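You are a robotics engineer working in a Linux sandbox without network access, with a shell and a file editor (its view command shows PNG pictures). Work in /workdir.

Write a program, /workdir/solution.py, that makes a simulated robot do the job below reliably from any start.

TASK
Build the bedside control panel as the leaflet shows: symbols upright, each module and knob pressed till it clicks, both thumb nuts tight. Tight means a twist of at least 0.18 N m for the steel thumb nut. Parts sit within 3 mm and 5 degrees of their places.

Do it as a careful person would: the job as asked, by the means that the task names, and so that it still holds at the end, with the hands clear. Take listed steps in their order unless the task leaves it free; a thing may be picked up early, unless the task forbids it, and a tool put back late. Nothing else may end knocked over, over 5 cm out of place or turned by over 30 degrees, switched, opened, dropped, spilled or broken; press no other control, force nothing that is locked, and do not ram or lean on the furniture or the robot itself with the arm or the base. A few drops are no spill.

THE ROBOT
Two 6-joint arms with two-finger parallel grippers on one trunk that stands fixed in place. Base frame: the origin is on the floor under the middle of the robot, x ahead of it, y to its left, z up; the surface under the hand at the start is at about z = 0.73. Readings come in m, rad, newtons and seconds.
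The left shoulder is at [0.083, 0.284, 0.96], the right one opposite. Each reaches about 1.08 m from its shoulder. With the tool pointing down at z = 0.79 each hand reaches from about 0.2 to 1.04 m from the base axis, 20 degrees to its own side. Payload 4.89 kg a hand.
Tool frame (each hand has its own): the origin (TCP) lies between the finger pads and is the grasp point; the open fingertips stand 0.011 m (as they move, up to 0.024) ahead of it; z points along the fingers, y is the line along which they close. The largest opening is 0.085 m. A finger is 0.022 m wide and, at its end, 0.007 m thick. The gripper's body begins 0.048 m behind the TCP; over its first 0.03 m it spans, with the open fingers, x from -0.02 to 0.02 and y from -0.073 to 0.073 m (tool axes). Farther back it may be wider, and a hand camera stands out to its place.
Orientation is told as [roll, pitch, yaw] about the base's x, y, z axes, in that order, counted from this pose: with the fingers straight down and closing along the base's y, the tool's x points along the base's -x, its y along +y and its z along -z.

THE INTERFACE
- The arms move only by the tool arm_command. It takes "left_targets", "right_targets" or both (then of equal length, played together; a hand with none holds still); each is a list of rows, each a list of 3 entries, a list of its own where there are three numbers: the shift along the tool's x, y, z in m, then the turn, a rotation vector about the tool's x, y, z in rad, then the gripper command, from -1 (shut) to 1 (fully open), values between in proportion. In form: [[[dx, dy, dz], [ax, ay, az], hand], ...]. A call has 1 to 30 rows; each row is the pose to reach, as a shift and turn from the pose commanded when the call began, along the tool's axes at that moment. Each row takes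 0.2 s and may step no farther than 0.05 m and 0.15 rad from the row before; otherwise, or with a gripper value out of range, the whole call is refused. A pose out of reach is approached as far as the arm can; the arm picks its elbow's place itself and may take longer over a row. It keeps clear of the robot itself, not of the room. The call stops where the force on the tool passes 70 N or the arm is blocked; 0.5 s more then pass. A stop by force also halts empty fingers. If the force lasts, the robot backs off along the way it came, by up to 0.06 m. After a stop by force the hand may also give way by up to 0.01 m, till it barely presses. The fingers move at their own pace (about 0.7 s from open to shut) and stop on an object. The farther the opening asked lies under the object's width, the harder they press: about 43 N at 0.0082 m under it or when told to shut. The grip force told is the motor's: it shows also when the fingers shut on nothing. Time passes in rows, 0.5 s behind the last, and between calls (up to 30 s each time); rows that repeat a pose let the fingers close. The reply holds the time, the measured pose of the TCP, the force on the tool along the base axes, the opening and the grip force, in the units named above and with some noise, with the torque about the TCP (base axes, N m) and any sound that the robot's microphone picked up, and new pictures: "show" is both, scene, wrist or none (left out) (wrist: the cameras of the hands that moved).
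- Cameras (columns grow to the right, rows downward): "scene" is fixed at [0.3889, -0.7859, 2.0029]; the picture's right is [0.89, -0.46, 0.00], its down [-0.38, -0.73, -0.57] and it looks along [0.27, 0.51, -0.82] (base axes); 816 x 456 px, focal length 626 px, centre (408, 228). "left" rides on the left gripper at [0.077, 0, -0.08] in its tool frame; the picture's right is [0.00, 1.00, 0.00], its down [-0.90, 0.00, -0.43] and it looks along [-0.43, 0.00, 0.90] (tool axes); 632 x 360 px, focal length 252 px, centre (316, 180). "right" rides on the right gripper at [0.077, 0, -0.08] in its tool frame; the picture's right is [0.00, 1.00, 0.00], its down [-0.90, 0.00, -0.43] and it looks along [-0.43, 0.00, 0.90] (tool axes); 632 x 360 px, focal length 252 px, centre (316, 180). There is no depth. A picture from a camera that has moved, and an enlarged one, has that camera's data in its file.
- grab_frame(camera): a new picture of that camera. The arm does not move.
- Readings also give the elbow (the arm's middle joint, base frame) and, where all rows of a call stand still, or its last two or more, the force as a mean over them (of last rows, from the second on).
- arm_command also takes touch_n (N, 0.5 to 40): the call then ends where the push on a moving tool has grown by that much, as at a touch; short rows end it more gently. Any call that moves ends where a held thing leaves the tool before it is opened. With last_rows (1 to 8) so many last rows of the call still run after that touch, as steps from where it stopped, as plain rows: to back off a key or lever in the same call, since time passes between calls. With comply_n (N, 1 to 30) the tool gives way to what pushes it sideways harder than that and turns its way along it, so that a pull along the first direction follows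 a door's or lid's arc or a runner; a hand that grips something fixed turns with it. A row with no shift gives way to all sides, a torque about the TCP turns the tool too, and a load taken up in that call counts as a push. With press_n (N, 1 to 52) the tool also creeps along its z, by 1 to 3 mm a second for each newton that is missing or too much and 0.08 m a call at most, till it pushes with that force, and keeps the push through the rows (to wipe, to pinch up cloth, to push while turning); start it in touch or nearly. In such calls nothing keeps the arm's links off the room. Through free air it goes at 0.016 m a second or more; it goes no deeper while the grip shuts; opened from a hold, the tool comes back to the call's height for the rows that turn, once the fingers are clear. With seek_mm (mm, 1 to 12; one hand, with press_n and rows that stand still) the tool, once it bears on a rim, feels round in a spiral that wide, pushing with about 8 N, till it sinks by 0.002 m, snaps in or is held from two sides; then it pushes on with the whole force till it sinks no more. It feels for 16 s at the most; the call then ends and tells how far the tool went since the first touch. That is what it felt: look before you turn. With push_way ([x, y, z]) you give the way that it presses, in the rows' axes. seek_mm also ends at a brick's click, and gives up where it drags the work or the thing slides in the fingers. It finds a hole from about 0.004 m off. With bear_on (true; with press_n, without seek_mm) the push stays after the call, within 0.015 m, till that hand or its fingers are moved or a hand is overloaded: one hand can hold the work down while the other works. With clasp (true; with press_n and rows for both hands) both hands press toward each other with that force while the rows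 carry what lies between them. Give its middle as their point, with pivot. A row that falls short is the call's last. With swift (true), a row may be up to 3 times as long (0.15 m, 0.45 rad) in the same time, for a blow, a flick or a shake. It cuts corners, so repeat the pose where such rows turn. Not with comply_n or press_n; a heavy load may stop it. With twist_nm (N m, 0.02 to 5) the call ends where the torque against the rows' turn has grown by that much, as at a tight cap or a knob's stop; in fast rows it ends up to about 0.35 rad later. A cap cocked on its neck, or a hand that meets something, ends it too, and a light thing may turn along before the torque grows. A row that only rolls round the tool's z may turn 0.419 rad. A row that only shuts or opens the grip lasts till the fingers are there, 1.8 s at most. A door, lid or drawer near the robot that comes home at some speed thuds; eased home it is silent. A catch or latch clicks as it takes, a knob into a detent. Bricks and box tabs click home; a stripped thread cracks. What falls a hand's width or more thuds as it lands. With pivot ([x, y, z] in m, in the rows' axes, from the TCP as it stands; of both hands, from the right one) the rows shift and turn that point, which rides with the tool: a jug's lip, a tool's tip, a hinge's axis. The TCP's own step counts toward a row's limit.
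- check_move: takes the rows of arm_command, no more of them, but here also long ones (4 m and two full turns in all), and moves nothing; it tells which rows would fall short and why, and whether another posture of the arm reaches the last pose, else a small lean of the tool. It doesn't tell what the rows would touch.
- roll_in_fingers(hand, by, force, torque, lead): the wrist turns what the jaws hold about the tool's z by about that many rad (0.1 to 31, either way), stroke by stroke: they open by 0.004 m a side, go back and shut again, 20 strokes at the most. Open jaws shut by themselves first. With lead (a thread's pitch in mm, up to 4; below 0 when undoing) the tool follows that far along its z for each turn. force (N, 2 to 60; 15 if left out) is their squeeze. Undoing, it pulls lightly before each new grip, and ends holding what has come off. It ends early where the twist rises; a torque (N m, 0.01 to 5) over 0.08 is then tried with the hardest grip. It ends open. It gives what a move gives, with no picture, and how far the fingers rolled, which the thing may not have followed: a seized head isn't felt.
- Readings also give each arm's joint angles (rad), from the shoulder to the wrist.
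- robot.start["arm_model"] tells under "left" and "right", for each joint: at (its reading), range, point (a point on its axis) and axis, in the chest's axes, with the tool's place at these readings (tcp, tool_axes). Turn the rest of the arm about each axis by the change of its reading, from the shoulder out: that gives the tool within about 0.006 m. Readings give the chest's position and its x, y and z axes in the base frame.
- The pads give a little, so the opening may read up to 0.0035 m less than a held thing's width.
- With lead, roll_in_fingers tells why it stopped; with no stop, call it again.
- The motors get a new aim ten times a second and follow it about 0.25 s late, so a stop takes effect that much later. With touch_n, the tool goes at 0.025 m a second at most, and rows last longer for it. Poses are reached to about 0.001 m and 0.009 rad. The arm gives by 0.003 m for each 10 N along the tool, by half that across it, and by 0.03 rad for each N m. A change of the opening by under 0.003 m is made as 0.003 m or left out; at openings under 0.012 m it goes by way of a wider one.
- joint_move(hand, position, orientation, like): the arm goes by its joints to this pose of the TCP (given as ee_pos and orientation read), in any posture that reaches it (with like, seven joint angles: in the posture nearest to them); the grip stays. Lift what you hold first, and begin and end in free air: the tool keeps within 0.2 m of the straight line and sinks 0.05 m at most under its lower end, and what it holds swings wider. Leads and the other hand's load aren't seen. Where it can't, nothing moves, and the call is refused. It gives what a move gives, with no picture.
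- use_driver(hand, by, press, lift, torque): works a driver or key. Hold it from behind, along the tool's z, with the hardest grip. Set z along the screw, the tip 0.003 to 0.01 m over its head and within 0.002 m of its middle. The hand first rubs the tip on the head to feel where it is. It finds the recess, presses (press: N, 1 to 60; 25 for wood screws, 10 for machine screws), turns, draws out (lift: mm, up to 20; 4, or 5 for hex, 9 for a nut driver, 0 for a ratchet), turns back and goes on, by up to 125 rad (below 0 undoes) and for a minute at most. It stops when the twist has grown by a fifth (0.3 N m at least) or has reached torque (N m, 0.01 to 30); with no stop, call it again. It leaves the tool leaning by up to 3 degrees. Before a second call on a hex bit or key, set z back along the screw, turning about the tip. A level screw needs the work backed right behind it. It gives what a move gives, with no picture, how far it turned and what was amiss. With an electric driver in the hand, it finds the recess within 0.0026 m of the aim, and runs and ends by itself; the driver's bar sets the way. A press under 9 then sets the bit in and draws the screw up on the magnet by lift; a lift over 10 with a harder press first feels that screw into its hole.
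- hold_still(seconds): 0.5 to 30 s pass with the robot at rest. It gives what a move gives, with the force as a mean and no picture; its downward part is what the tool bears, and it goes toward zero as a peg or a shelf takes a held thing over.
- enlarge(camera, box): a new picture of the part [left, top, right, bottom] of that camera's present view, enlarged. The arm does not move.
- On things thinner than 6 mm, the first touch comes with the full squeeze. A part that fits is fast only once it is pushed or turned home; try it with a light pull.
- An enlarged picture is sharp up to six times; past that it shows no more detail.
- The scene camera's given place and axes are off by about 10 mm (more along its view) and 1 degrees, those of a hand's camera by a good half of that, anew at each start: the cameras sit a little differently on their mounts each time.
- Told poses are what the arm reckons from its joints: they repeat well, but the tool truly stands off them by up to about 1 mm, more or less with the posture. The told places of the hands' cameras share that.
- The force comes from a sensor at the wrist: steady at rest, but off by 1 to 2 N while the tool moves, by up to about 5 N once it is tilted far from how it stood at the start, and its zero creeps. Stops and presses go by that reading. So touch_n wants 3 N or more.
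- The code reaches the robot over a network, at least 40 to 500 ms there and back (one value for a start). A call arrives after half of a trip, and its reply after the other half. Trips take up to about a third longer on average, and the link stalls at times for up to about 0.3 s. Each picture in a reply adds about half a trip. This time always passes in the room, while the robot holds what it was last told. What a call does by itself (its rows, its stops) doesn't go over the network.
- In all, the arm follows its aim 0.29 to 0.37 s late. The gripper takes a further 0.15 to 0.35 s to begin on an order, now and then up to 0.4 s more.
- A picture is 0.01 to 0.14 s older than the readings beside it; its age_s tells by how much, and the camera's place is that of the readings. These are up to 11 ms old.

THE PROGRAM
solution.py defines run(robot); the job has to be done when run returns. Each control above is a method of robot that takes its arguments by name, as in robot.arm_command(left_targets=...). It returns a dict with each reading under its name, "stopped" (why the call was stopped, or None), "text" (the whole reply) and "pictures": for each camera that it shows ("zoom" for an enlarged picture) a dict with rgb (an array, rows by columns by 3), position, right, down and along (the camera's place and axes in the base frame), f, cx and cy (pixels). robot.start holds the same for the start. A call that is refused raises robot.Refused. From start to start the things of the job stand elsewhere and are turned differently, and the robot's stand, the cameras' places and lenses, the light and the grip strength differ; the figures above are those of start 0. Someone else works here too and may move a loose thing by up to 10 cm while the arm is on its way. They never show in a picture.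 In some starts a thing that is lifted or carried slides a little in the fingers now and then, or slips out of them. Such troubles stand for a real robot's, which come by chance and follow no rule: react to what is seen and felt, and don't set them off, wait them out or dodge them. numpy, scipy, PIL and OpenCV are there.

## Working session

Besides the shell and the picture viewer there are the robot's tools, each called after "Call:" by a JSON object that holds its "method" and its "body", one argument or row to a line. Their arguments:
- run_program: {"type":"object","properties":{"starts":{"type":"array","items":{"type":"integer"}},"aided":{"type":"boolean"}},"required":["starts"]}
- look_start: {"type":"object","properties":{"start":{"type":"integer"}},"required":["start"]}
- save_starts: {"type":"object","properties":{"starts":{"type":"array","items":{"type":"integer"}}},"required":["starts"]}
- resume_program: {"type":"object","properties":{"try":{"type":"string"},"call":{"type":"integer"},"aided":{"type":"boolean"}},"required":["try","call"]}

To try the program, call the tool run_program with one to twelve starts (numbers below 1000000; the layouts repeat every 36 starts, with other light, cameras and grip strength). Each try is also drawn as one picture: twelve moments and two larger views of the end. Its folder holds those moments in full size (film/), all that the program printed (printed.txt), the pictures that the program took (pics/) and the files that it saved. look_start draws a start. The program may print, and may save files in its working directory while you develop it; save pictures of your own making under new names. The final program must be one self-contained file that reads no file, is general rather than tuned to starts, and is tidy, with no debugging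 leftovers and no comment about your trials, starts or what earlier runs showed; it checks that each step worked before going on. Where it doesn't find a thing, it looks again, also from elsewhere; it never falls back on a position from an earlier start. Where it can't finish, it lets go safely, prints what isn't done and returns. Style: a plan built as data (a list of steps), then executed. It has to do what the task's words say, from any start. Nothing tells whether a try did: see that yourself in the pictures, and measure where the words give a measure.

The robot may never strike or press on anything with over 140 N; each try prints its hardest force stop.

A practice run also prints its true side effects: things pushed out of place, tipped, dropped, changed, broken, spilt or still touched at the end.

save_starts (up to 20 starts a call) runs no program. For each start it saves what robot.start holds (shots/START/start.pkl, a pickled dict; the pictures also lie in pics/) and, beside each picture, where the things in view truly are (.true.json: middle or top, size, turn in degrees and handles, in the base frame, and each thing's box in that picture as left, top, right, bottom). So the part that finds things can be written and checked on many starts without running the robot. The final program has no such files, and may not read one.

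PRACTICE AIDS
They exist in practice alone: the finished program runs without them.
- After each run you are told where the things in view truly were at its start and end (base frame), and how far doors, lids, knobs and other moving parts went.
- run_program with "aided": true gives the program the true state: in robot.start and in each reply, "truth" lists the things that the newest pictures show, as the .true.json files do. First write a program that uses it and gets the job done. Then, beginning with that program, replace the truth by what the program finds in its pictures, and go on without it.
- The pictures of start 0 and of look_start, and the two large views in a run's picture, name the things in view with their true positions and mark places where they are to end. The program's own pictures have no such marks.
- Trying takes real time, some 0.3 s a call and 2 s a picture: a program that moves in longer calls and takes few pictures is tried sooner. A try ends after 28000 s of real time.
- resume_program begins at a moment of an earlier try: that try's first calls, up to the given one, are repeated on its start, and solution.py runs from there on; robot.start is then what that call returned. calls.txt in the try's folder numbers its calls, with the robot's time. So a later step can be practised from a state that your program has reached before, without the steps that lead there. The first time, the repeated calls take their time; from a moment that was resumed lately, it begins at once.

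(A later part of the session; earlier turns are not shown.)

Call:
{"method": "run_program", "body": {
  "starts": [209,210,211,212,213,214,215,221,224,225]
}}

```text
start 209: the program ran to its end; ended at 1321 s after 635 calls; force stops 0; side effects: none; picture: runs/036_start209/film.png
truly, at the start (base frame, m): bedside panel base middle [0.571, 0.004, 0.752], turned -57.0 degrees; face plate middle [0.903, -0.344, 0.743], turned -166.0 degrees; reading lamp switch middle [0.739, 0.405, 0.741], turned 22.0 degrees; ceiling light switch middle [0.843, 0.131, 0.741], turned 77.0 degrees; master switch middle [0.88, 0.39, 0.741], turned -86.0 degrees; night light switch middle [0.712, 0.513, 0.741], turned 77.0 degrees; privacy switch middle [0.622, 0.5, 0.741], turned -86.0 degrees; maid call switch middle [0.673, 0.246, 0.741], turned -130.0 degrees; ceiling light switch middle [0.957, 0.472, 0.741], turned 60.0 degrees; reading lamp switch middle [0.604, 0.391, 0.741], turned -32.0 degrees; thermostat module middle [0.781, 0.252, 0.748], turned 96.0 degrees; thermostat knob middle [0.772, -0.05, 0.738], turned -113.0 degrees; socket module middle [0.868, 0.25, 0.744], turned -48.0 degrees; charger module middle [1.051, 0.407, 0.744], turned 15.0 degrees; fan speed module middle [1.014, 0.321, 0.748], turned -100.0 degrees; fan speed knob middle [0.881, -0.034, 0.738], turned 162.0 degrees
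truly, at the end (base frame, m): bedside panel base middle [0.571, 0.003, 0.752], turned -57.0 degrees; face plate middle [0.571, 0.004, 0.769], turned 123.0 degrees; reading lamp switch middle [0.493, 0.059, 0.756], turned -57.0 degrees; ceiling light switch middle [0.507, 0.038, 0.756], turned -57.0 degrees; master switch middle [0.522, 0.017, 0.756], turned -57.0 degrees; night light switch middle [0.536, -0.005, 0.756], turned -57.0 degrees; privacy switch middle [0.55, -0.026, 0.756], turned -57.0 degrees; maid call switch middle [0.564, -0.047, 0.756], turned -56.0 degrees; ceiling light switch middle [0.578, -0.068, 0.756], turned -56.0 degrees; reading lamp switch middle [0.592, -0.09, 0.756], turned -57.0 degrees; thermostat module middle [0.557, 0.086, 0.76], turned -56.0 degrees; thermostat knob middle [0.557, 0.086, 0.778], turned -79.0 degrees; socket module middle [0.585, 0.043, 0.756], turned -57.0 degrees; charger module middle [0.613, 0.001, 0.756], turned -56.0 degrees; fan speed module middle [0.642, -0.042, 0.76], turned -57.0 degrees; fan speed knob middle [0.642, -0.042, 0.778], turned 160.0 degrees
Trying again: the ceiling light switch slipped out of the fingers.
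Trying again: the steel thumb nut slipped out of the fingers.
The panel is built.

start 210: the program ran to its end; ended at 1332 s after 617 calls; force stops 0; side effects: none; picture: runs/036_start210/film.png
truly, at the start (base frame, m): bedside panel base middle [0.676, 0.002, 0.752], turned -32.0 degrees; face plate middle [0.886, -0.438, 0.743], turned 82.0 degrees; reading lamp switch middle [0.77, 0.386, 0.741], turned -60.0 degrees; ceiling light switch middle [0.875, 0.144, 0.741], turned -74.0 degrees; master switch middle [0.989, 0.227, 0.741], turned -157.0 degrees; night light switch middle [0.67, 0.232, 0.741], turned -55.0 degrees; privacy switch middle [0.885, -0.062, 0.741], turned -24.0 degrees; maid call switch middle [0.95, 0.036, 0.741], turned -147.0 degrees; ceiling light switch middle [0.884, 0.046, 0.741], turned 34.0 degrees; reading lamp switch middle [0.754, 0.272, 0.741], turned -159.0 degrees; thermostat module middle [0.897, 0.414, 0.748], turned 67.0 degrees; thermostat knob middle [0.726, -0.214, 0.738], turned 63.0 degrees; socket module middle [0.591, 0.285, 0.744], turned -154.0 degrees; charger module middle [0.852, 0.257, 0.744], turned 19.0 degrees; fan speed module middle [0.944, -0.22, 0.748], turned 65.0 degrees; fan speed knob middle [0.651, -0.304, 0.738], turned 13.0 degrees
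truly, at the end (base frame, m): bedside panel base middle [0.676, 0.002, 0.752], turned -32.0 degrees; face plate middle [0.676, 0.002, 0.769], turned 148.0 degrees; reading lamp switch middle [0.733, -0.074, 0.756], turned -32.0 degrees; ceiling light switch middle [0.712, -0.061, 0.756], turned -32.0 degrees; master switch middle [0.625, -0.006, 0.756], turned -32.0 degrees; night light switch middle [0.647, -0.02, 0.756], turned -32.0 degrees; privacy switch middle [0.669, -0.034, 0.756], turned -32.0 degrees; maid call switch middle [0.69, -0.047, 0.756], turned -32.0 degrees; ceiling light switch middle [0.604, 0.007, 0.756], turned -32.0 degrees; reading lamp switch middle [0.582, 0.021, 0.756], turned -32.0 degrees; thermostat module middle [0.629, 0.072, 0.76], turned -33.0 degrees; thermostat knob middle [0.629, 0.072, 0.778], turned 27.0 degrees; socket module middle [0.672, 0.044, 0.756], turned 147.0 degrees; charger module middle [0.716, 0.017, 0.756], turned -32.0 degrees; fan speed module middle [0.759, -0.01, 0.76], turned -32.0 degrees; fan speed knob middle [0.759, -0.01, 0.778], turned 68.0 degrees
Trying again: the fingers missed the fan speed module.
Trying again: the steel thumb nut slipped out of the fingers.
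The panel is built.

start 211: the program ran to its end; ended at 1203 s after 582 calls; force stops 0; side effects: none; picture: runs/036_start211/film.png
truly, at the start (base frame, m): bedside panel base middle [0.645, -0.074, 0.752], turned 179.0 degrees; face plate middle [0.813, -0.462, 0.743], turned -147.0 degrees; reading lamp switch middle [0.673, 0.161, 0.741], turned 53.0 degrees; ceiling light switch middle [0.923, 0.38, 0.741], turned 46.0 degrees; master switch middle [0.932, 0.146, 0.741], turned 160.0 degrees; night light switch middle [0.921, 0.074, 0.741], turned 138.0 degrees; privacy switch middle [0.856, 0.04, 0.741], turned 98.0 degrees; maid call switch middle [0.968, 0.319, 0.741], turned 73.0 degrees; ceiling light switch middle [0.541, 0.275, 0.741], turned 7.0 degrees; reading lamp switch middle [0.929, 0.23, 0.741], turned -71.0 degrees; thermostat module middle [0.828, 0.271, 0.748], turned -150.0 degrees; thermostat knob middle [0.777, -0.214, 0.738], turned -121.0 degrees; socket module middle [0.745, 0.279, 0.744], turned -163.0 degrees; charger module middle [0.781, 0.181, 0.744], turned 90.0 degrees; fan speed module middle [0.63, 0.088, 0.748], turned 57.0 degrees; fan speed knob middle [0.836, -0.286, 0.738], turned -15.0 degrees
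truly, at the end (base frame, m): bedside panel base middle [0.645, -0.073, 0.752], turned 179.0 degrees; face plate middle [0.646, -0.074, 0.769], turned 180.0 degrees; reading lamp switch middle [0.556, -0.038, 0.756], turned 179.0 degrees; ceiling light switch middle [0.582, -0.039, 0.756], turned 179.0 degrees; master switch middle [0.684, -0.04, 0.756], turned 179.0 degrees; night light switch middle [0.658, -0.039, 0.756], turned 179.0 degrees; privacy switch middle [0.633, -0.039, 0.756], turned 179.0 degrees; maid call switch middle [0.607, -0.039, 0.756], turned 179.0 degrees; ceiling light switch middle [0.709, -0.04, 0.756], turned 179.0 degrees; reading lamp switch middle [0.735, -0.04, 0.756], turned 180.0 degrees; thermostat module middle [0.722, -0.108, 0.761], turned 179.0 degrees; thermostat knob middle [0.722, -0.108, 0.779], turned -112.0 degrees; socket module middle [0.671, -0.107, 0.756], turned 179.0 degrees; charger module middle [0.62, -0.107, 0.756], turned 179.0 degrees; fan speed module middle [0.569, -0.106, 0.76], turned 180.0 degrees; fan speed knob middle [0.569, -0.106, 0.778], turned -47.0 degrees
Trying again: the ceiling light switch did not go in.
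Trying again: the fingers missed the master switch.
The panel is built.

start 212: the program ran to its end; ended at 1368 s after 542 calls; force stops 0; side effects: none; picture: runs/036_start212/film.png
truly, at the start (base frame, m): bedside panel base middle [0.781, -0.12, 0.752], turned -4.0 degrees; face plate middle [0.617, -0.468, 0.743], turned -55.0 degrees; reading lamp switch middle [0.826, 0.022, 0.741], turned -20.0 degrees; ceiling light switch middle [0.804, 0.173, 0.741], turned -150.0 degrees; master switch middle [0.724, 0.132, 0.741], turned -43.0 degrees; night light switch middle [0.609, 0.057, 0.741], turned 48.0 degrees; privacy switch middle [0.837, 0.089, 0.741], turned -81.0 degrees; maid call switch middle [0.889, 0.245, 0.741], turned -46.0 degrees; ceiling light switch middle [0.564, 0.154, 0.741], turned 56.0 degrees; reading lamp switch middle [0.861, 0.364, 0.741], turned -122.0 degrees; thermostat module middle [0.786, 0.291, 0.748], turned 148.0 degrees; thermostat knob middle [0.823, -0.297, 0.738], turned 12.0 degrees; socket module middle [0.701, 0.208, 0.744], turned -154.0 degrees; charger module middle [0.538, 0.019, 0.744], turned -160.0 degrees; fan speed module middle [0.71, 0.023, 0.748], turned 115.0 degrees; fan speed knob middle [0.886, -0.344, 0.738], turned -85.0 degrees
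truly, at the end (base frame, m): bedside panel base middle [0.781, -0.121, 0.752], turned -4.0 degrees; face plate middle [0.782, -0.12, 0.769], turned 176.0 degrees; reading lamp switch middle [0.689, -0.148, 0.756], turned -3.0 degrees; ceiling light switch middle [0.715, -0.15, 0.756], turned -5.0 degrees; master switch middle [0.74, -0.152, 0.756], turned -4.0 degrees; night light switch middle [0.766, -0.154, 0.756], turned -4.0 degrees; privacy switch middle [0.791, -0.156, 0.756], turned -4.0 degrees; maid call switch middle [0.817, -0.158, 0.756], turned -4.0 degrees; ceiling light switch middle [0.842, -0.159, 0.756], turned -4.0 degrees; reading lamp switch middle [0.867, -0.161, 0.756], turned -4.0 degrees; thermostat module middle [0.707, -0.081, 0.76], turned -5.0 degrees; thermostat knob middle [0.707, -0.081, 0.778], turned 72.0 degrees; socket module middle [0.758, -0.085, 0.756], turned 176.0 degrees; charger module middle [0.809, -0.089, 0.756], turned -5.0 degrees; fan speed module middle [0.86, -0.092, 0.761], turned -4.0 degrees; fan speed knob middle [0.86, -0.092, 0.779], turned -90.0 degrees
Trying again: the thermostat module is no longer where it was.
The panel is built.

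start 213: the program ran to its end; ended at 1096 s after 543 calls; force stops 0; side effects: none; picture: runs/036_start213/film.png
truly, at the start (base frame, m): bedside panel base middle [0.671, -0.083, 0.752], turned -87.0 degrees; face plate middle [0.839, -0.392, 0.743], turned -3.0 degrees; reading lamp switch middle [0.435, 0.096, 0.741], turned 136.0 degrees; ceiling light switch middle [0.47, 0.18, 0.741], turned -66.0 degrees; master switch middle [0.604, 0.409, 0.741], turned 142.0 degrees; night light switch middle [0.798, 0.444, 0.741], turned -98.0 degrees; privacy switch middle [0.914, 0.363, 0.741], turned -66.0 degrees; maid call switch middle [0.907, 0.213, 0.741], turned 148.0 degrees; ceiling light switch middle [0.849, 0.281, 0.741], turned 13.0 degrees; reading lamp switch middle [0.498, -0.037, 0.741], turned -170.0 degrees; thermostat module middle [0.48, 0.387, 0.748], turned -48.0 degrees; thermostat knob middle [0.495, -0.247, 0.738], turned 29.0 degrees; socket module middle [0.683, 0.201, 0.744], turned 23.0 degrees; charger module middle [0.595, 0.106, 0.744], turned -97.0 degrees; fan speed module middle [0.824, -0.041, 0.748], turned 44.0 degrees; fan speed knob middle [0.805, -0.259, 0.738], turned -98.0 degrees
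truly, at the end (base frame, m): bedside panel base middle [0.671, -0.082, 0.752], turned -86.0 degrees; face plate middle [0.67, -0.083, 0.769], turned -87.0 degrees; reading lamp switch middle [0.642, -0.174, 0.756], turned -86.0 degrees; ceiling light switch middle [0.633, -0.021, 0.756], turned -87.0 degrees; master switch middle [0.634, -0.046, 0.756], turned -87.0 degrees; night light switch middle [0.636, -0.072, 0.756], turned -86.0 degrees; privacy switch middle [0.638, -0.097, 0.756], turned -87.0 degrees; maid call switch middle [0.639, -0.123, 0.756], turned -86.0 degrees; ceiling light switch middle [0.641, -0.148, 0.756], turned -87.0 degrees; reading lamp switch middle [0.631, 0.005, 0.756], turned -87.0 degrees; thermostat module middle [0.7, -0.004, 0.76], turned -87.0 degrees; thermostat knob middle [0.7, -0.004, 0.778], turned 48.0 degrees; socket module middle [0.703, -0.055, 0.756], turned 94.0 degrees; charger module middle [0.706, -0.106, 0.756], turned -87.0 degrees; fan speed module middle [0.709, -0.157, 0.76], turned -86.0 degrees; fan speed knob middle [0.709, -0.157, 0.778], turned -93.0 degrees
The panel is built.

start 214: the program ran to its end; ended at 1287 s after 601 calls; force stops 0; side effects: none; picture: runs/036_start214/film.png
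truly, at the start (base frame, m): bedside panel base middle [0.678, -0.077, 0.752], turned -94.0 degrees; face plate middle [0.879, -0.424, 0.743], turned 1.0 degrees; reading lamp switch middle [0.903, 0.19, 0.741], turned -30.0 degrees; ceiling light switch middle [0.418, 0.25, 0.741], turned 104.0 degrees; master switch middle [1.021, 0.249, 0.741], turned -2.0 degrees; night light switch middle [0.784, 0.393, 0.741], turned -178.0 degrees; privacy switch middle [0.845, -0.027, 0.741], turned -142.0 degrees; maid call switch middle [0.646, 0.256, 0.741], turned -66.0 degrees; ceiling light switch middle [0.584, 0.346, 0.741], turned -109.0 degrees; reading lamp switch middle [0.812, 0.195, 0.741], turned 178.0 degrees; thermostat module middle [0.659, 0.165, 0.748], turned -87.0 degrees; thermostat knob middle [0.867, -0.283, 0.738], turned -60.0 degrees; socket module middle [0.5, 0.108, 0.744], turned -51.0 degrees; charger module middle [0.814, 0.3, 0.744], turned -89.0 degrees; fan speed module middle [0.842, 0.085, 0.748], turned -85.0 degrees; fan speed knob middle [0.543, -0.04, 0.738], turned 49.0 degrees
truly, at the end (base frame, m): bedside panel base middle [0.677, -0.077, 0.752], turned -94.0 degrees; face plate middle [0.678, -0.076, 0.769], turned 86.0 degrees; reading lamp switch middle [0.638, -0.164, 0.756], turned -93.0 degrees; ceiling light switch middle [0.647, -0.011, 0.756], turned -94.0 degrees; master switch middle [0.646, -0.037, 0.756], turned -93.0 degrees; night light switch middle [0.644, -0.062, 0.756], turned -94.0 degrees; privacy switch middle [0.643, -0.088, 0.756], turned -94.0 degrees; maid call switch middle [0.641, -0.113, 0.756], turned -94.0 degrees; ceiling light switch middle [0.639, -0.139, 0.756], turned -94.0 degrees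; reading lamp switch middle [0.649, 0.014, 0.756], turned -94.0 degrees; thermostat module middle [0.716, -0.003, 0.761], turned -94.0 degrees; thermostat knob middle [0.716, -0.003, 0.779], turned -75.0 degrees; socket module middle [0.713, -0.054, 0.756], turned -93.0 degrees; charger module middle [0.71, -0.105, 0.756], turned -94.0 degrees; fan speed module middle [0.706, -0.156, 0.76], turned -94.0 degrees; fan speed knob middle [0.706, -0.156, 0.778], turned 17.0 degrees
Trying again: the fingers missed the socket module.
Trying again: the ceiling light switch is no longer where it was.
Trying again: the ceiling light switch is no longer where it was.
The panel is built.

start 215: the program ran to its end; ended at 451 s after 157 calls; force stops 0; side effects: none; picture: runs/036_start215/film.png
truly, at the start (base frame, m): bedside panel base middle [0.768, -0.074, 0.752], turned 173.0 degrees; face plate middle [0.758, -0.439, 0.743], turned -180.0 degrees; reading lamp switch middle [0.632, 0.231, 0.741], turned 127.0 degrees; ceiling light switch middle [0.916, 0.393, 0.741], turned 90.0 degrees; master switch middle [0.938, 0.168, 0.741], turned -93.0 degrees; night light switch middle [0.558, 0.296, 0.741], turned 5.0 degrees; privacy switch middle [0.61, 0.071, 0.741], turned 25.0 degrees; maid call switch middle [0.778, 0.136, 0.741], turned 102.0 degrees; ceiling light switch middle [0.718, 0.062, 0.741], turned 120.0 degrees; reading lamp switch middle [0.866, 0.288, 0.741], turned -165.0 degrees; thermostat module middle [0.769, 0.26, 0.748], turned 91.0 degrees; thermostat knob middle [0.962, -0.174, 0.738], turned 81.0 degrees; socket module middle [1.052, 0.23, 0.744], turned -45.0 degrees; charger module middle [0.862, 0.062,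 0.744], turned 159.0 degrees; fan speed module middle [0.957, -0.085, 0.748], turned -162.0 degrees; fan speed knob middle [0.778, -0.249, 0.738], turned -82.0 degrees
truly, at the end (base frame, m): bedside panel base middle [0.769, -0.074, 0.752], turned 173.0 degrees; face plate middle [0.758, -0.439, 0.743], turned -180.0 degrees; ceiling light switch middle [0.916, 0.393, 0.741], turned 90.0 degrees; master switch middle [0.938, 0.168, 0.741], turned -93.0 degrees; privacy switch middle [0.61, 0.071, 0.741], turned 25.0 degrees; maid call switch middle [0.778, 0.136, 0.741], turned 102.0 degrees; ceiling light switch middle [0.718, 0.062, 0.741], turned 120.0 degrees; reading lamp switch middle [0.866, 0.288, 0.741], turned -165.0 degrees; thermostat module middle [0.84, -0.116, 0.76], turned 173.0 degrees; thermostat knob middle [0.962, -0.174, 0.738], turned 81.0 degrees; socket module middle [1.134, 0.188, 0.744], turned -45.0 degrees; charger module middle [0.862, 0.062, 0.744], turned 159.0 degrees; fan speed module middle [0.957, -0.085, 0.748], turned -162.0 degrees; fan speed knob middle [0.778, -0.249, 0.738], turned -82.0 degrees; steel thumb nut middle [0.833, -0.278, 0.737], turned 3.0 degrees; steel thumb nut middle [0.656, -0.246, 0.737], turned 107.0 degrees
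Trying again: the socket module is no longer where it was.
Trying again: no grip reaches a stray part.
Trying again: no grip reaches a stray part.
Trying again: no grip reaches a stray part.
Trying again: no grip reaches a stray part.
Trying again: no grip reaches a stray part.
Trying again: no grip reaches a stray part.
Trying again: no grip reaches a stray part.
Trying again: no grip reaches a stray part.
Trying again: no grip reaches a stray part.
Trying again: no grip reaches a stray part.
Trying again: no grip reaches a stray part.
Stopped: no grip reaches a stray part.
Not done: socket module, charger module, fan speed module, reading lamp switch, ceiling light switch, master switch, night light switch, privacy switch, maid call switch, ceiling light switch, reading lamp switch, face plate, steel thumb nut, steel thumb nut, thermostat knob, fan speed knob.

start 221: the program ran to its end; ended at 2222 s after 827 calls; force stops 0; side effects: none; picture: runs/036_start221/film.png
truly, at the start (base frame, m): bedside panel base middle [0.87, -0.023, 0.752], turned -172.0 degrees; face plate middle [0.759, -0.43, 0.743], turned -36.0 degrees; reading lamp switch middle [0.68, -0.001, 0.741], turned 168.0 degrees; ceiling light switch middle [0.759, 0.104, 0.741], turned -101.0 degrees; master switch middle [0.749, 0.246, 0.741], turned -62.0 degrees; night light switch middle [0.893, 0.271, 0.741], turned -36.0 degrees; privacy switch middle [1.045, 0.348, 0.741], turned -177.0 degrees; maid call switch middle [0.829, 0.442, 0.741], turned 28.0 degrees; ceiling light switch middle [0.827, 0.3, 0.744], turned -80.0 degrees; reading lamp switch middle [0.935, 0.359, 0.741], turned -112.0 degrees; thermostat module middle [0.648, 0.27, 0.748],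 turned -40.0 degrees; thermostat knob middle [0.62, -0.235, 0.738], turned 57.0 degrees; socket module middle [0.984, 0.195, 0.744], turned 34.0 degrees; charger module middle [1.005, 0.424, 0.744], turned 111.0 degrees; fan speed module middle [0.863, 0.19, 0.748], turned -164.0 degrees; fan speed knob middle [0.824, -0.205, 0.738], turned 15.0 degrees
truly, at the end (base frame, m): bedside panel base middle [0.754, -0.062, 0.752], turned -171.0 degrees; face plate middle [0.754, -0.063, 0.769], turned -171.0 degrees; reading lamp switch middle [0.836, -0.015, 0.756], turned -171.0 degrees; ceiling light switch middle [0.685, -0.039, 0.756], turned -171.0 degrees; master switch middle [0.786, -0.023, 0.756], turned -171.0 degrees; night light switch middle [0.761, -0.027, 0.756], turned -171.0 degrees; privacy switch middle [0.736, -0.031, 0.756], turned -171.0 degrees; maid call switch middle [0.71, -0.035, 0.756], turned -171.0 degrees; ceiling light switch middle [0.811, -0.019, 0.756], turned -171.0 degrees; reading lamp switch middle [0.66, -0.043, 0.756], turned -171.0 degrees; thermostat module middle [0.835, -0.084, 0.76], turned -171.0 degrees; thermostat knob middle [0.835, -0.084, 0.778], turned 131.0 degrees; socket module middle [0.784, -0.092, 0.756], turned 9.0 degrees; charger module middle [0.734, -0.1, 0.756], turned -171.0 degrees; fan speed module middle [0.683, -0.108, 0.761], turned -171.0 degrees; fan speed knob middle [0.683, -0.108, 0.779], turned 23.0 degrees
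Trying again: the thermostat module slipped out of the fingers.
Trying again: something is in the way under the charger module.
Trying again: something is in the way under the charger module.
Trying again: something is in the way under the charger module.
Trying again: something is in the way under the charger module.
Trying again: the charger module slipped out of the fingers.
Trying again: the charger module did not go in.
Trying again: the charger module did not go in.
Trying again: something lies on the seat of the charger module.
Trying again: the night light switch slipped out of the fingers.
Trying again: the face plate slipped out of the fingers.
The panel is built.

start 224: the program ran to its end; ended at 1487 s after 628 calls; force stops 0; side effects: none; picture: runs/036_start224/film.png
truly, at the start (base frame, m): bedside panel base middle [0.624, 0.02, 0.752], turned 3.0 degrees; face plate middle [0.837, -0.441, 0.743], turned -29.0 degrees; reading lamp switch middle [0.812, 0.393, 0.741], turned -72.0 degrees; ceiling light switch middle [0.719, -0.229, 0.741], turned -103.0 degrees; master switch middle [0.839, 0.059, 0.741], turned -109.0 degrees; night light switch middle [0.899, -0.131, 0.741], turned 52.0 degrees; privacy switch middle [0.928, 0.242, 0.741], turned -156.0 degrees; maid call switch middle [0.828, 0.229, 0.741], turned 101.0 degrees; ceiling light switch middle [0.725, 0.371, 0.741], turned 24.0 degrees; reading lamp switch middle [0.612, 0.337, 0.741], turned 22.0 degrees; thermostat module middle [0.745, 0.214, 0.748], turned -68.0 degrees; thermostat knob middle [0.937, -0.066, 0.738], turned 33.0 degrees; socket module middle [0.934, 0.159, 0.744], turned -126.0 degrees; charger module middle [0.8, 0.316,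 0.744], turned 154.0 degrees; fan speed module middle [0.808, -0.145, 0.748], turned -115.0 degrees; fan speed knob middle [0.947, -0.199, 0.738], turned 98.0 degrees
truly, at the end (base frame, m): bedside panel base middle [0.622, 0.02, 0.752], turned 3.0 degrees; face plate middle [0.623, 0.02, 0.769], turned 3.0 degrees; reading lamp switch middle [0.713, -0.01, 0.756], turned 3.0 degrees; ceiling light switch middle [0.687, -0.012, 0.756], turned 2.0 degrees; master switch middle [0.585, -0.016, 0.756], turned 3.0 degrees; night light switch middle [0.611, -0.015, 0.756], turned 3.0 degrees; privacy switch middle [0.636, -0.014, 0.756], turned 3.0 degrees; maid call switch middle [0.662, -0.013, 0.756], turned 2.0 degrees; ceiling light switch middle [0.56, -0.017, 0.756], turned 3.0 degrees; reading lamp switch middle [0.534, -0.018, 0.756], turned 2.0 degrees; thermostat module middle [0.544, 0.05, 0.761], turned 2.0 degrees; thermostat knob middle [0.544, 0.05, 0.779], turned -1.0 degrees; socket module middle [0.595, 0.052, 0.756], turned -177.0 degrees; charger module middle [0.646, 0.055, 0.756], turned 3.0 degrees; fan speed module middle [0.697, 0.057, 0.76], turned 2.0 degrees; fan speed knob middle [0.697, 0.057, 0.778], turned 129.0 degrees
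Trying again: the fan speed module is no longer where it was.
Trying again: the master switch does not show on its seat.
The panel is built.

start 225: the program ran to its end; ended at 1574 s after 650 calls; force stops 0; side effects: none; picture: runs/036_start225/film.png
truly, at the start (base frame, m): bedside panel base middle [0.727, -0.053, 0.752], turned -96.0 degrees; face plate middle [0.686, -0.513, 0.743], turned 46.0 degrees; reading lamp switch middle [0.866, -0.048, 0.741], turned -115.0 degrees; ceiling light switch middle [0.51, 0.302, 0.741], turned -36.0 degrees; master switch middle [0.677, 0.247, 0.741], turned -87.0 degrees; night light switch middle [0.594, 0.291, 0.741], turned -167.0 degrees; privacy switch middle [0.541, 0.044, 0.741], turned 90.0 degrees; maid call switch middle [0.598, -0.106, 0.741], turned -9.0 degrees; ceiling light switch middle [0.751, 0.289, 0.741], turned 79.0 degrees; reading lamp switch middle [0.905, 0.323, 0.741], turned 180.0 degrees; thermostat module middle [0.82, 0.404, 0.748], turned 19.0 degrees; thermostat knob middle [0.527, -0.316, 0.738], turned 19.0 degrees; socket module middle [0.849, 0.242, 0.744], turned 165.0 degrees; charger module middle [0.602, 0.206, 0.744], turned -1.0 degrees; fan speed module middle [0.744, 0.162, 0.748], turned -81.0 degrees; fan speed knob middle [0.851, 0.019, 0.738], turned -70.0 degrees
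truly, at the end (base frame, m): bedside panel base middle [0.727, -0.052, 0.752], turned -96.0 degrees; face plate middle [0.727, -0.052, 0.769], turned 84.0 degrees; reading lamp switch middle [0.702, 0.04, 0.756], turned -96.0 degrees; ceiling light switch middle [0.687, -0.112, 0.756], turned -96.0 degrees; master switch middle [0.697, -0.011, 0.756], turned -96.0 degrees; night light switch middle [0.694, -0.036, 0.756], turned -96.0 degrees; privacy switch middle [0.692, -0.062, 0.756], turned -96.0 degrees; maid call switch middle [0.689, -0.087, 0.756], turned -96.0 degrees; ceiling light switch middle [0.699, 0.014, 0.756], turned -96.0 degrees; reading lamp switch middle [0.684, -0.138, 0.756], turned -96.0 degrees; thermostat module middle [0.768, 0.02, 0.76], turned -96.0 degrees; thermostat knob middle [0.768, 0.02, 0.778], turned -10.0 degrees; socket module middle [0.763, -0.03, 0.756], turned 84.0 degrees; charger module middle [0.758, -0.081, 0.756], turned -96.0 degrees; fan speed module middle [0.753, -0.132, 0.761], turned -96.0 degrees; fan speed knob middle [0.753, -0.132, 0.779], turned 45.0 degrees
Trying again: the charger module slipped out of the fingers.
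Trying again: the charger module did not click.
Trying again: the steel thumb nut slipped out of the fingers.
The panel is built.
```

View /workdir/runs/036_start215/film.png

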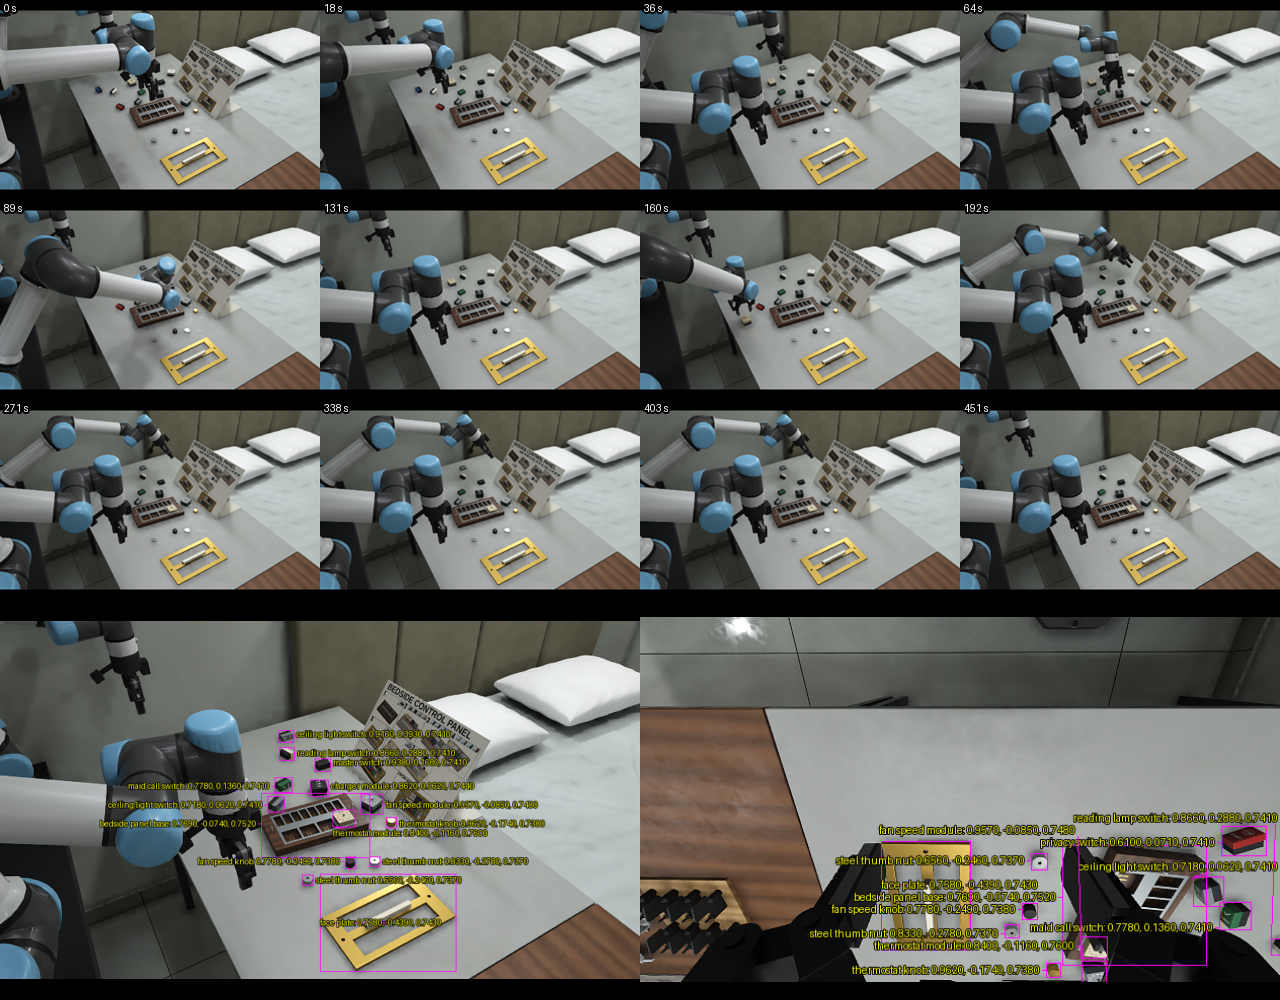

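```bash
cd /workdir; python dev/au.py '036*'; grep -c "leant" runs/036*/log.txt; grep -v "^\[5[0-9] .*      " runs/036_start215/log.txt | cut -c1-200 | sed -n '1,60p'
```

```text
036_start209 no click: [] nuts: ['| 0.21 0.24 0.26 0.34 0.39 0.36 0.34 0.3 0.23', '| 0.2 0.21 0.31 0.32 0.38 0.35 0.34 0.29 0.26'] []
      344 the ceiling light switch slipped out of the fingers; 496 the steel thumb nut slipped out of the fingers
036_start210 no click: [] nuts: ['| 0.25 0.28 0.31 0.42 0.44 0.54 0.51', '| 0.25 0.28 0.33 0.39 0.45 0.5'] []
      124 the fingers missed the fan speed module; 426 the steel thumb nut slipped out of the fingers
036_start211 no click: [] nuts: ['| 0.17 0.16 0.3 0.38 0.38 0.32 0.33 0.29 0.27', '| 0.18 0.24 0.28 0.36 0.39 0.34 0.35 0.3 0.28'] []
      177 the ceiling light switch did not go in ; 210 the fingers missed the master switch
036_start212 no click: [] nuts: ['| 0.13 0.23 0.24 0.26 0.38 0.41', '| 0.23 0.28 0.31 0.39 0.43'] []
      61 the thermostat module is no longer where it was
036_start213 no click: [] nuts: ['| 0.25 0.21 0.31 0.35 0.39 0.41', '| 0.17 0.27 0.33 0.38 0.47 0.5'] []
036_start214 no click: [] nuts: ['| 0.17 0.22 0.32 0.34 0.35 0.43 0.43', '| 0.19 0.24 0.25 0.34 0.4 0.41'] []
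      80 the fingers missed the socket module; 187 the ceiling light switch is no longer where it was; 195 the ceiling light switch is no longer where it was
036_start215 no click: [('socket module', 86)] nuts: [] []
      89 the socket module is no longer where it was; 95 no grip reaches a stray part; 101 no grip reaches a stray part; 107 no grip reaches a stray part
036_start221 no click: [] nuts: ['| 0.19 0.28 0.3 0.33 0.35 0.46 0.54', '| 0.24 0.29 0.37 0.38 0.41 0.47 0.52'] ['thud@207']
      83 the thermostat module slipped out of the fingers; 171 something is in the way under the charger module; 182 something is in the way under the charger module; 192 something is in the way under the charger module; 202 something is in the way under the charger module; 465 the night light switch slipped out of the fingers; 642 the face plate slipped out of the fingers
036_start224 no click: [] nuts: ['| 0.23 0.25 0.28 0.36 0.35 0.45 0.54', '| 0.24 0.31 0.35 0.41 0.46'] []
      122 the fan speed module is no longer where it was; 242 the master switch does not show on its seat
036_start225 no click: [] nuts: ['| 0.19 0.22 0.32 0.35 0.39 0.46', '| 0.23 0.23 0.31 0.34 0.43 0.5'] []
      112 the charger module slipped out of the fingers; 140 the charger module did not click ; 532 the steel thumb nut slipped out of the fingers
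runs/036_start209/log.txt:0
runs/036_start210/log.txt:0
runs/036_start211/log.txt:0
runs/036_start212/log.txt:0
runs/036_start213/log.txt:0
runs/036_start214/log.txt:0
runs/036_start215/log.txt:0
runs/036_start221/log.txt:0
runs/036_start224/log.txt:0
runs/036_start225/log.txt:0
[0 0] STEP look_over None cpu 1 mem 107
[35 42]    find_leaflet SHEET sup 0.65 d [  5.2 -11.4  -0.4] w [0.1 0.  0.6] (1.0832 -0.0734 0.8596)
[46 75] calibrate 5 (0.7684 -0.0741 0.7286) 0.97 [ 2.7  2.9 -6.  12.1 -2.4  2.1] yaw 173.10
[58 104] calibrate 5 (0.7682 -0.0734 0.7281) 0.95 [ -5.3   1.5  -6.   -4.2 -11.9  -5.4] yaw 173.08
[58 104]    find_leaflet SHEET sup 0.80 d [ 2.7 -5.1  1.1] w [ 0.1  0.3 -0.5] (1.0807 -0.0719 0.8594)
[58 104] stock 17 cpu 41
[58 104] STEP bring_near None cpu 41 mem 235
[58 104] STEP snap_in thermostat module cpu 42 mem 235
[61 135]    inspect DIAL sup 0.88 d [ 0.1 -0.7 -0.2] w [-0.   0.   0.9] (0.7688 0.2587 0.7424)
[61 135]    read True thermostat module (0.7688 0.2587 0.7424) up[0 0 1] sup 0.88 [0.2, 7.8]
[62 140]     l {'touch_n': 6} [0.7697, 0.2583, 0.7586] F [-0.7, 0.5, 0.5] Tz 0.01 w 0.0545   
[62 140]     lower from [  1.1  -1.  -59.7] short 0.1 off [ 0.9 -0.4] 0.3 deg
[63 142]     l {} [0.7697, 0.2583, 0.7588] F [-0.6, 0.2, 0.7] Tz 0.01 w 0.0445   
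[64 143]   picked thermostat module left cost 0.4 hold z [ 0.  0. -1.] y [-0. -1. -0.] up [ 0. -0.  1.]
[66 146]    measure_load DIAL sup 0.83 d [ 0.  -0.6  0.4] w [-0.1 -0.6 -0.2] (0.5004 -0.0007 0.8122)
[66 146]    measure_load DIAL sup 0.83 d [-0.  -0.6  0.4] w [-0.1 -0.6 -0.2] (0.5003 -0.0007 0.8122)
[66 146]    measure_load DIAL sup 0.83 d [ 0.  -0.6  0.4] w [-0.3 -0.6 -0.3] (0.5003 -0.0007 0.8122)
[66 146]    measure_load DIAL sup 0.83 d [ 0.  -0.6  0.4] w [-0.2 -0.6 -0.2] (0.5003 -0.0007 0.8122)
[66 146]    measure_load DIAL sup 0.83 d [ 0.  -0.6  0.4] w [-0.1 -0.6 -0.2] (0.5003 -0.0007 0.8122)
[67 150]     l {'touch_n': 4} [0.5009, -0.001, 0.759] F [0.2, -0.5, 1.0] Tz 0.01 w 0.0445 stopped in row 21 (left hand): the force on the tool changed by as much as was asked; the commanded pose now l
[67 150]     lower from [ -0.4   0.5 -73.6] short 3.6 off [ 0.3 -0.4] 0.4 deg
[68 152]     l {} [0.5009, -0.001, 0.759] F [-0.2, -0.4, 0.5] Tz 0.0 w 0.0527   
[69 153]   set down (0.5000 0.0000 0.7426)
[72 160]    inspect DIAL sup 0.86 d [ 0.1  0.9 -0.1] w [-0.   0.   0.8] (0.5005 0.0005 0.7420)
[72 160]    read True thermostat module (0.5005 0.0005 0.7420) up[0 0 1] sup 0.86 [1.7, 7.9]
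[73 164]     r {'touch_n': 6} [0.5004, 0.0005, 0.7674] F [0.2, 0.0, 0.1] Tz 0.02 w 0.0545   
[73 164]     lower from [  0.7   1.  -50.6] short 0.4 off [-0.1 -0. ] 0.5 deg
[74 166]     r {} [0.5004, 0.0005, 0.7676] F [0.1, -0.1, 0.1] Tz 0.01 w 0.0445   
[75 168]   picked thermostat module right cost 0.4 hold z [-0. -0. -1.] y [-0. -1.  0.] up [0. 0. 1.]
[77 171]    measure_base BASE sup 0.98 d [ 0.  -0.2  0. ] w [ 0. -0.  0.] (0.7683 -0.0736 0.7281)
[78 171]    measure_load DIAL sup 0.93 d [-0.1 -0.   0.1] w [ 0.3 -0.5  0.3] (0.8406 -0.1159 0.8133)
[78 171]    measure_load DIAL sup 0.93 d [-0.1 -0.   0.1] w [ 0.3 -0.5  0.3] (0.8406 -0.1159 0.8133)
[78 171]    measure_load DIAL sup 0.93 d [-0.1 -0.   0.2] w [ 0.3 -0.5  0.3] (0.8406 -0.1159 0.8132)
[78 171]    measure_load DIAL sup 0.93 d [-0.1 -0.   0.2] w [ 0.3 -0.5  0.3] (0.8406 -0.1159 0.8132)
[78 171]    measure_load DIAL sup 0.93 d [-0.1 -0.   0.2] w [ 0.3 -0.5  0.3] (0.8406 -0.1159 0.8132)
[79 171]    hand print thermo 0.53
[79 171]    hand print thermo 0.53
[80 175]     r {'touch_n': 6} [0.8398, -0.1165, 0.7976] F [-0.6, -0.1, -0.3] Tz 0.01 w 0.0445   
[80 175]     lower from [ -0.2  -0.9 -41.2] short -0.2 off [-0.4  0.1] 0.2 deg
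[81 177]     r {'touch_n': 4} [0.8404, -0.1163, 0.7885] F [-0.1, 0.0, 1.5] Tz 0.03 w 0.0445 stopped in row 5 (right hand): the force on the tool changed by as much as was asked; the commanded pose now
[81 177]     lower from [  0.4  -0.1 -19.8] short 10.7 off [0.2 0.3] 0.1 deg
[82 180]     r {'press_n': 26} [0.8405, -0.1166, 0.7794] F [-5.8, 0.2, 25.1] Tz 0.04 w 0.0445  snap 
[83 182]     r {} [0.8405, -0.1167, 0.7794] F [0.1, 0.4, 0.2] Tz 0.02 w 0.0525   
[86 184]    sits DIAL sup 0.85 d [ 0.4  0.1 -5.2] w [-0.1 -0.4  0.4] (0.8405 -0.1164 0.7536)
[86 184] STEP snap_in socket module cpu 43 mem 235
[89 192]    inspect WIDE sup 0.06 d [ 2.4  1.9 -0. ] w [ 0.   0.  -0.3] (1.0541 0.2322 0.7426)
[89 192] TROUBLE the socket module is no longer where it was (1.0517 0.2303 0.7427) 
[95 198] stock 18 cpu 76
[95 198]       master switch (0.9374 0.1681 0.7397) up[-1  0  0] sup 0.90 [4.0, 8.0]
[95 198]       reading lamp switch (0.8657 0.2872 0.7401) up[-1  0  0] sup 0.92 [2.1, 5.8]
[95 198]       socket module (1.1346 0.1875 0.7424) up[0 0 1] sup 0.93 [-3.7, 3.7]
[95 198]       fan speed knob (1.1070 0.1751 0.7412) up[1 0 0] sup 0.68 [6.3, 10.1]
[95 198] TROUBLE no grip reaches a stray part (1.1346 0.1875 0.7314) 
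[101 233] stock 18 cpu 89
[101 233]       master switch (0.9374 0.1681 0.7397) up[-1  0  0] sup 0.90 [4.0, 8.0]
[101 233]       fan speed knob (1.1075 0.1756 0.7411) up[1 0 0] sup 0.68 [6.3, 10.1]
[101 233]       socket module (1.1347 0.1876 0.7423) up[0 0 1] sup 0.92 [-3.6, 3.6]
[101 233] TROUBLE no grip reaches a stray part (1.1347 0.1876 0.7313) 
[107 251] stock 17 cpu 106
[107 251]       master switch (0.9374 0.1681 0.7397) up[-1  0  0] sup 0.90 [4.0, 8.0]
```

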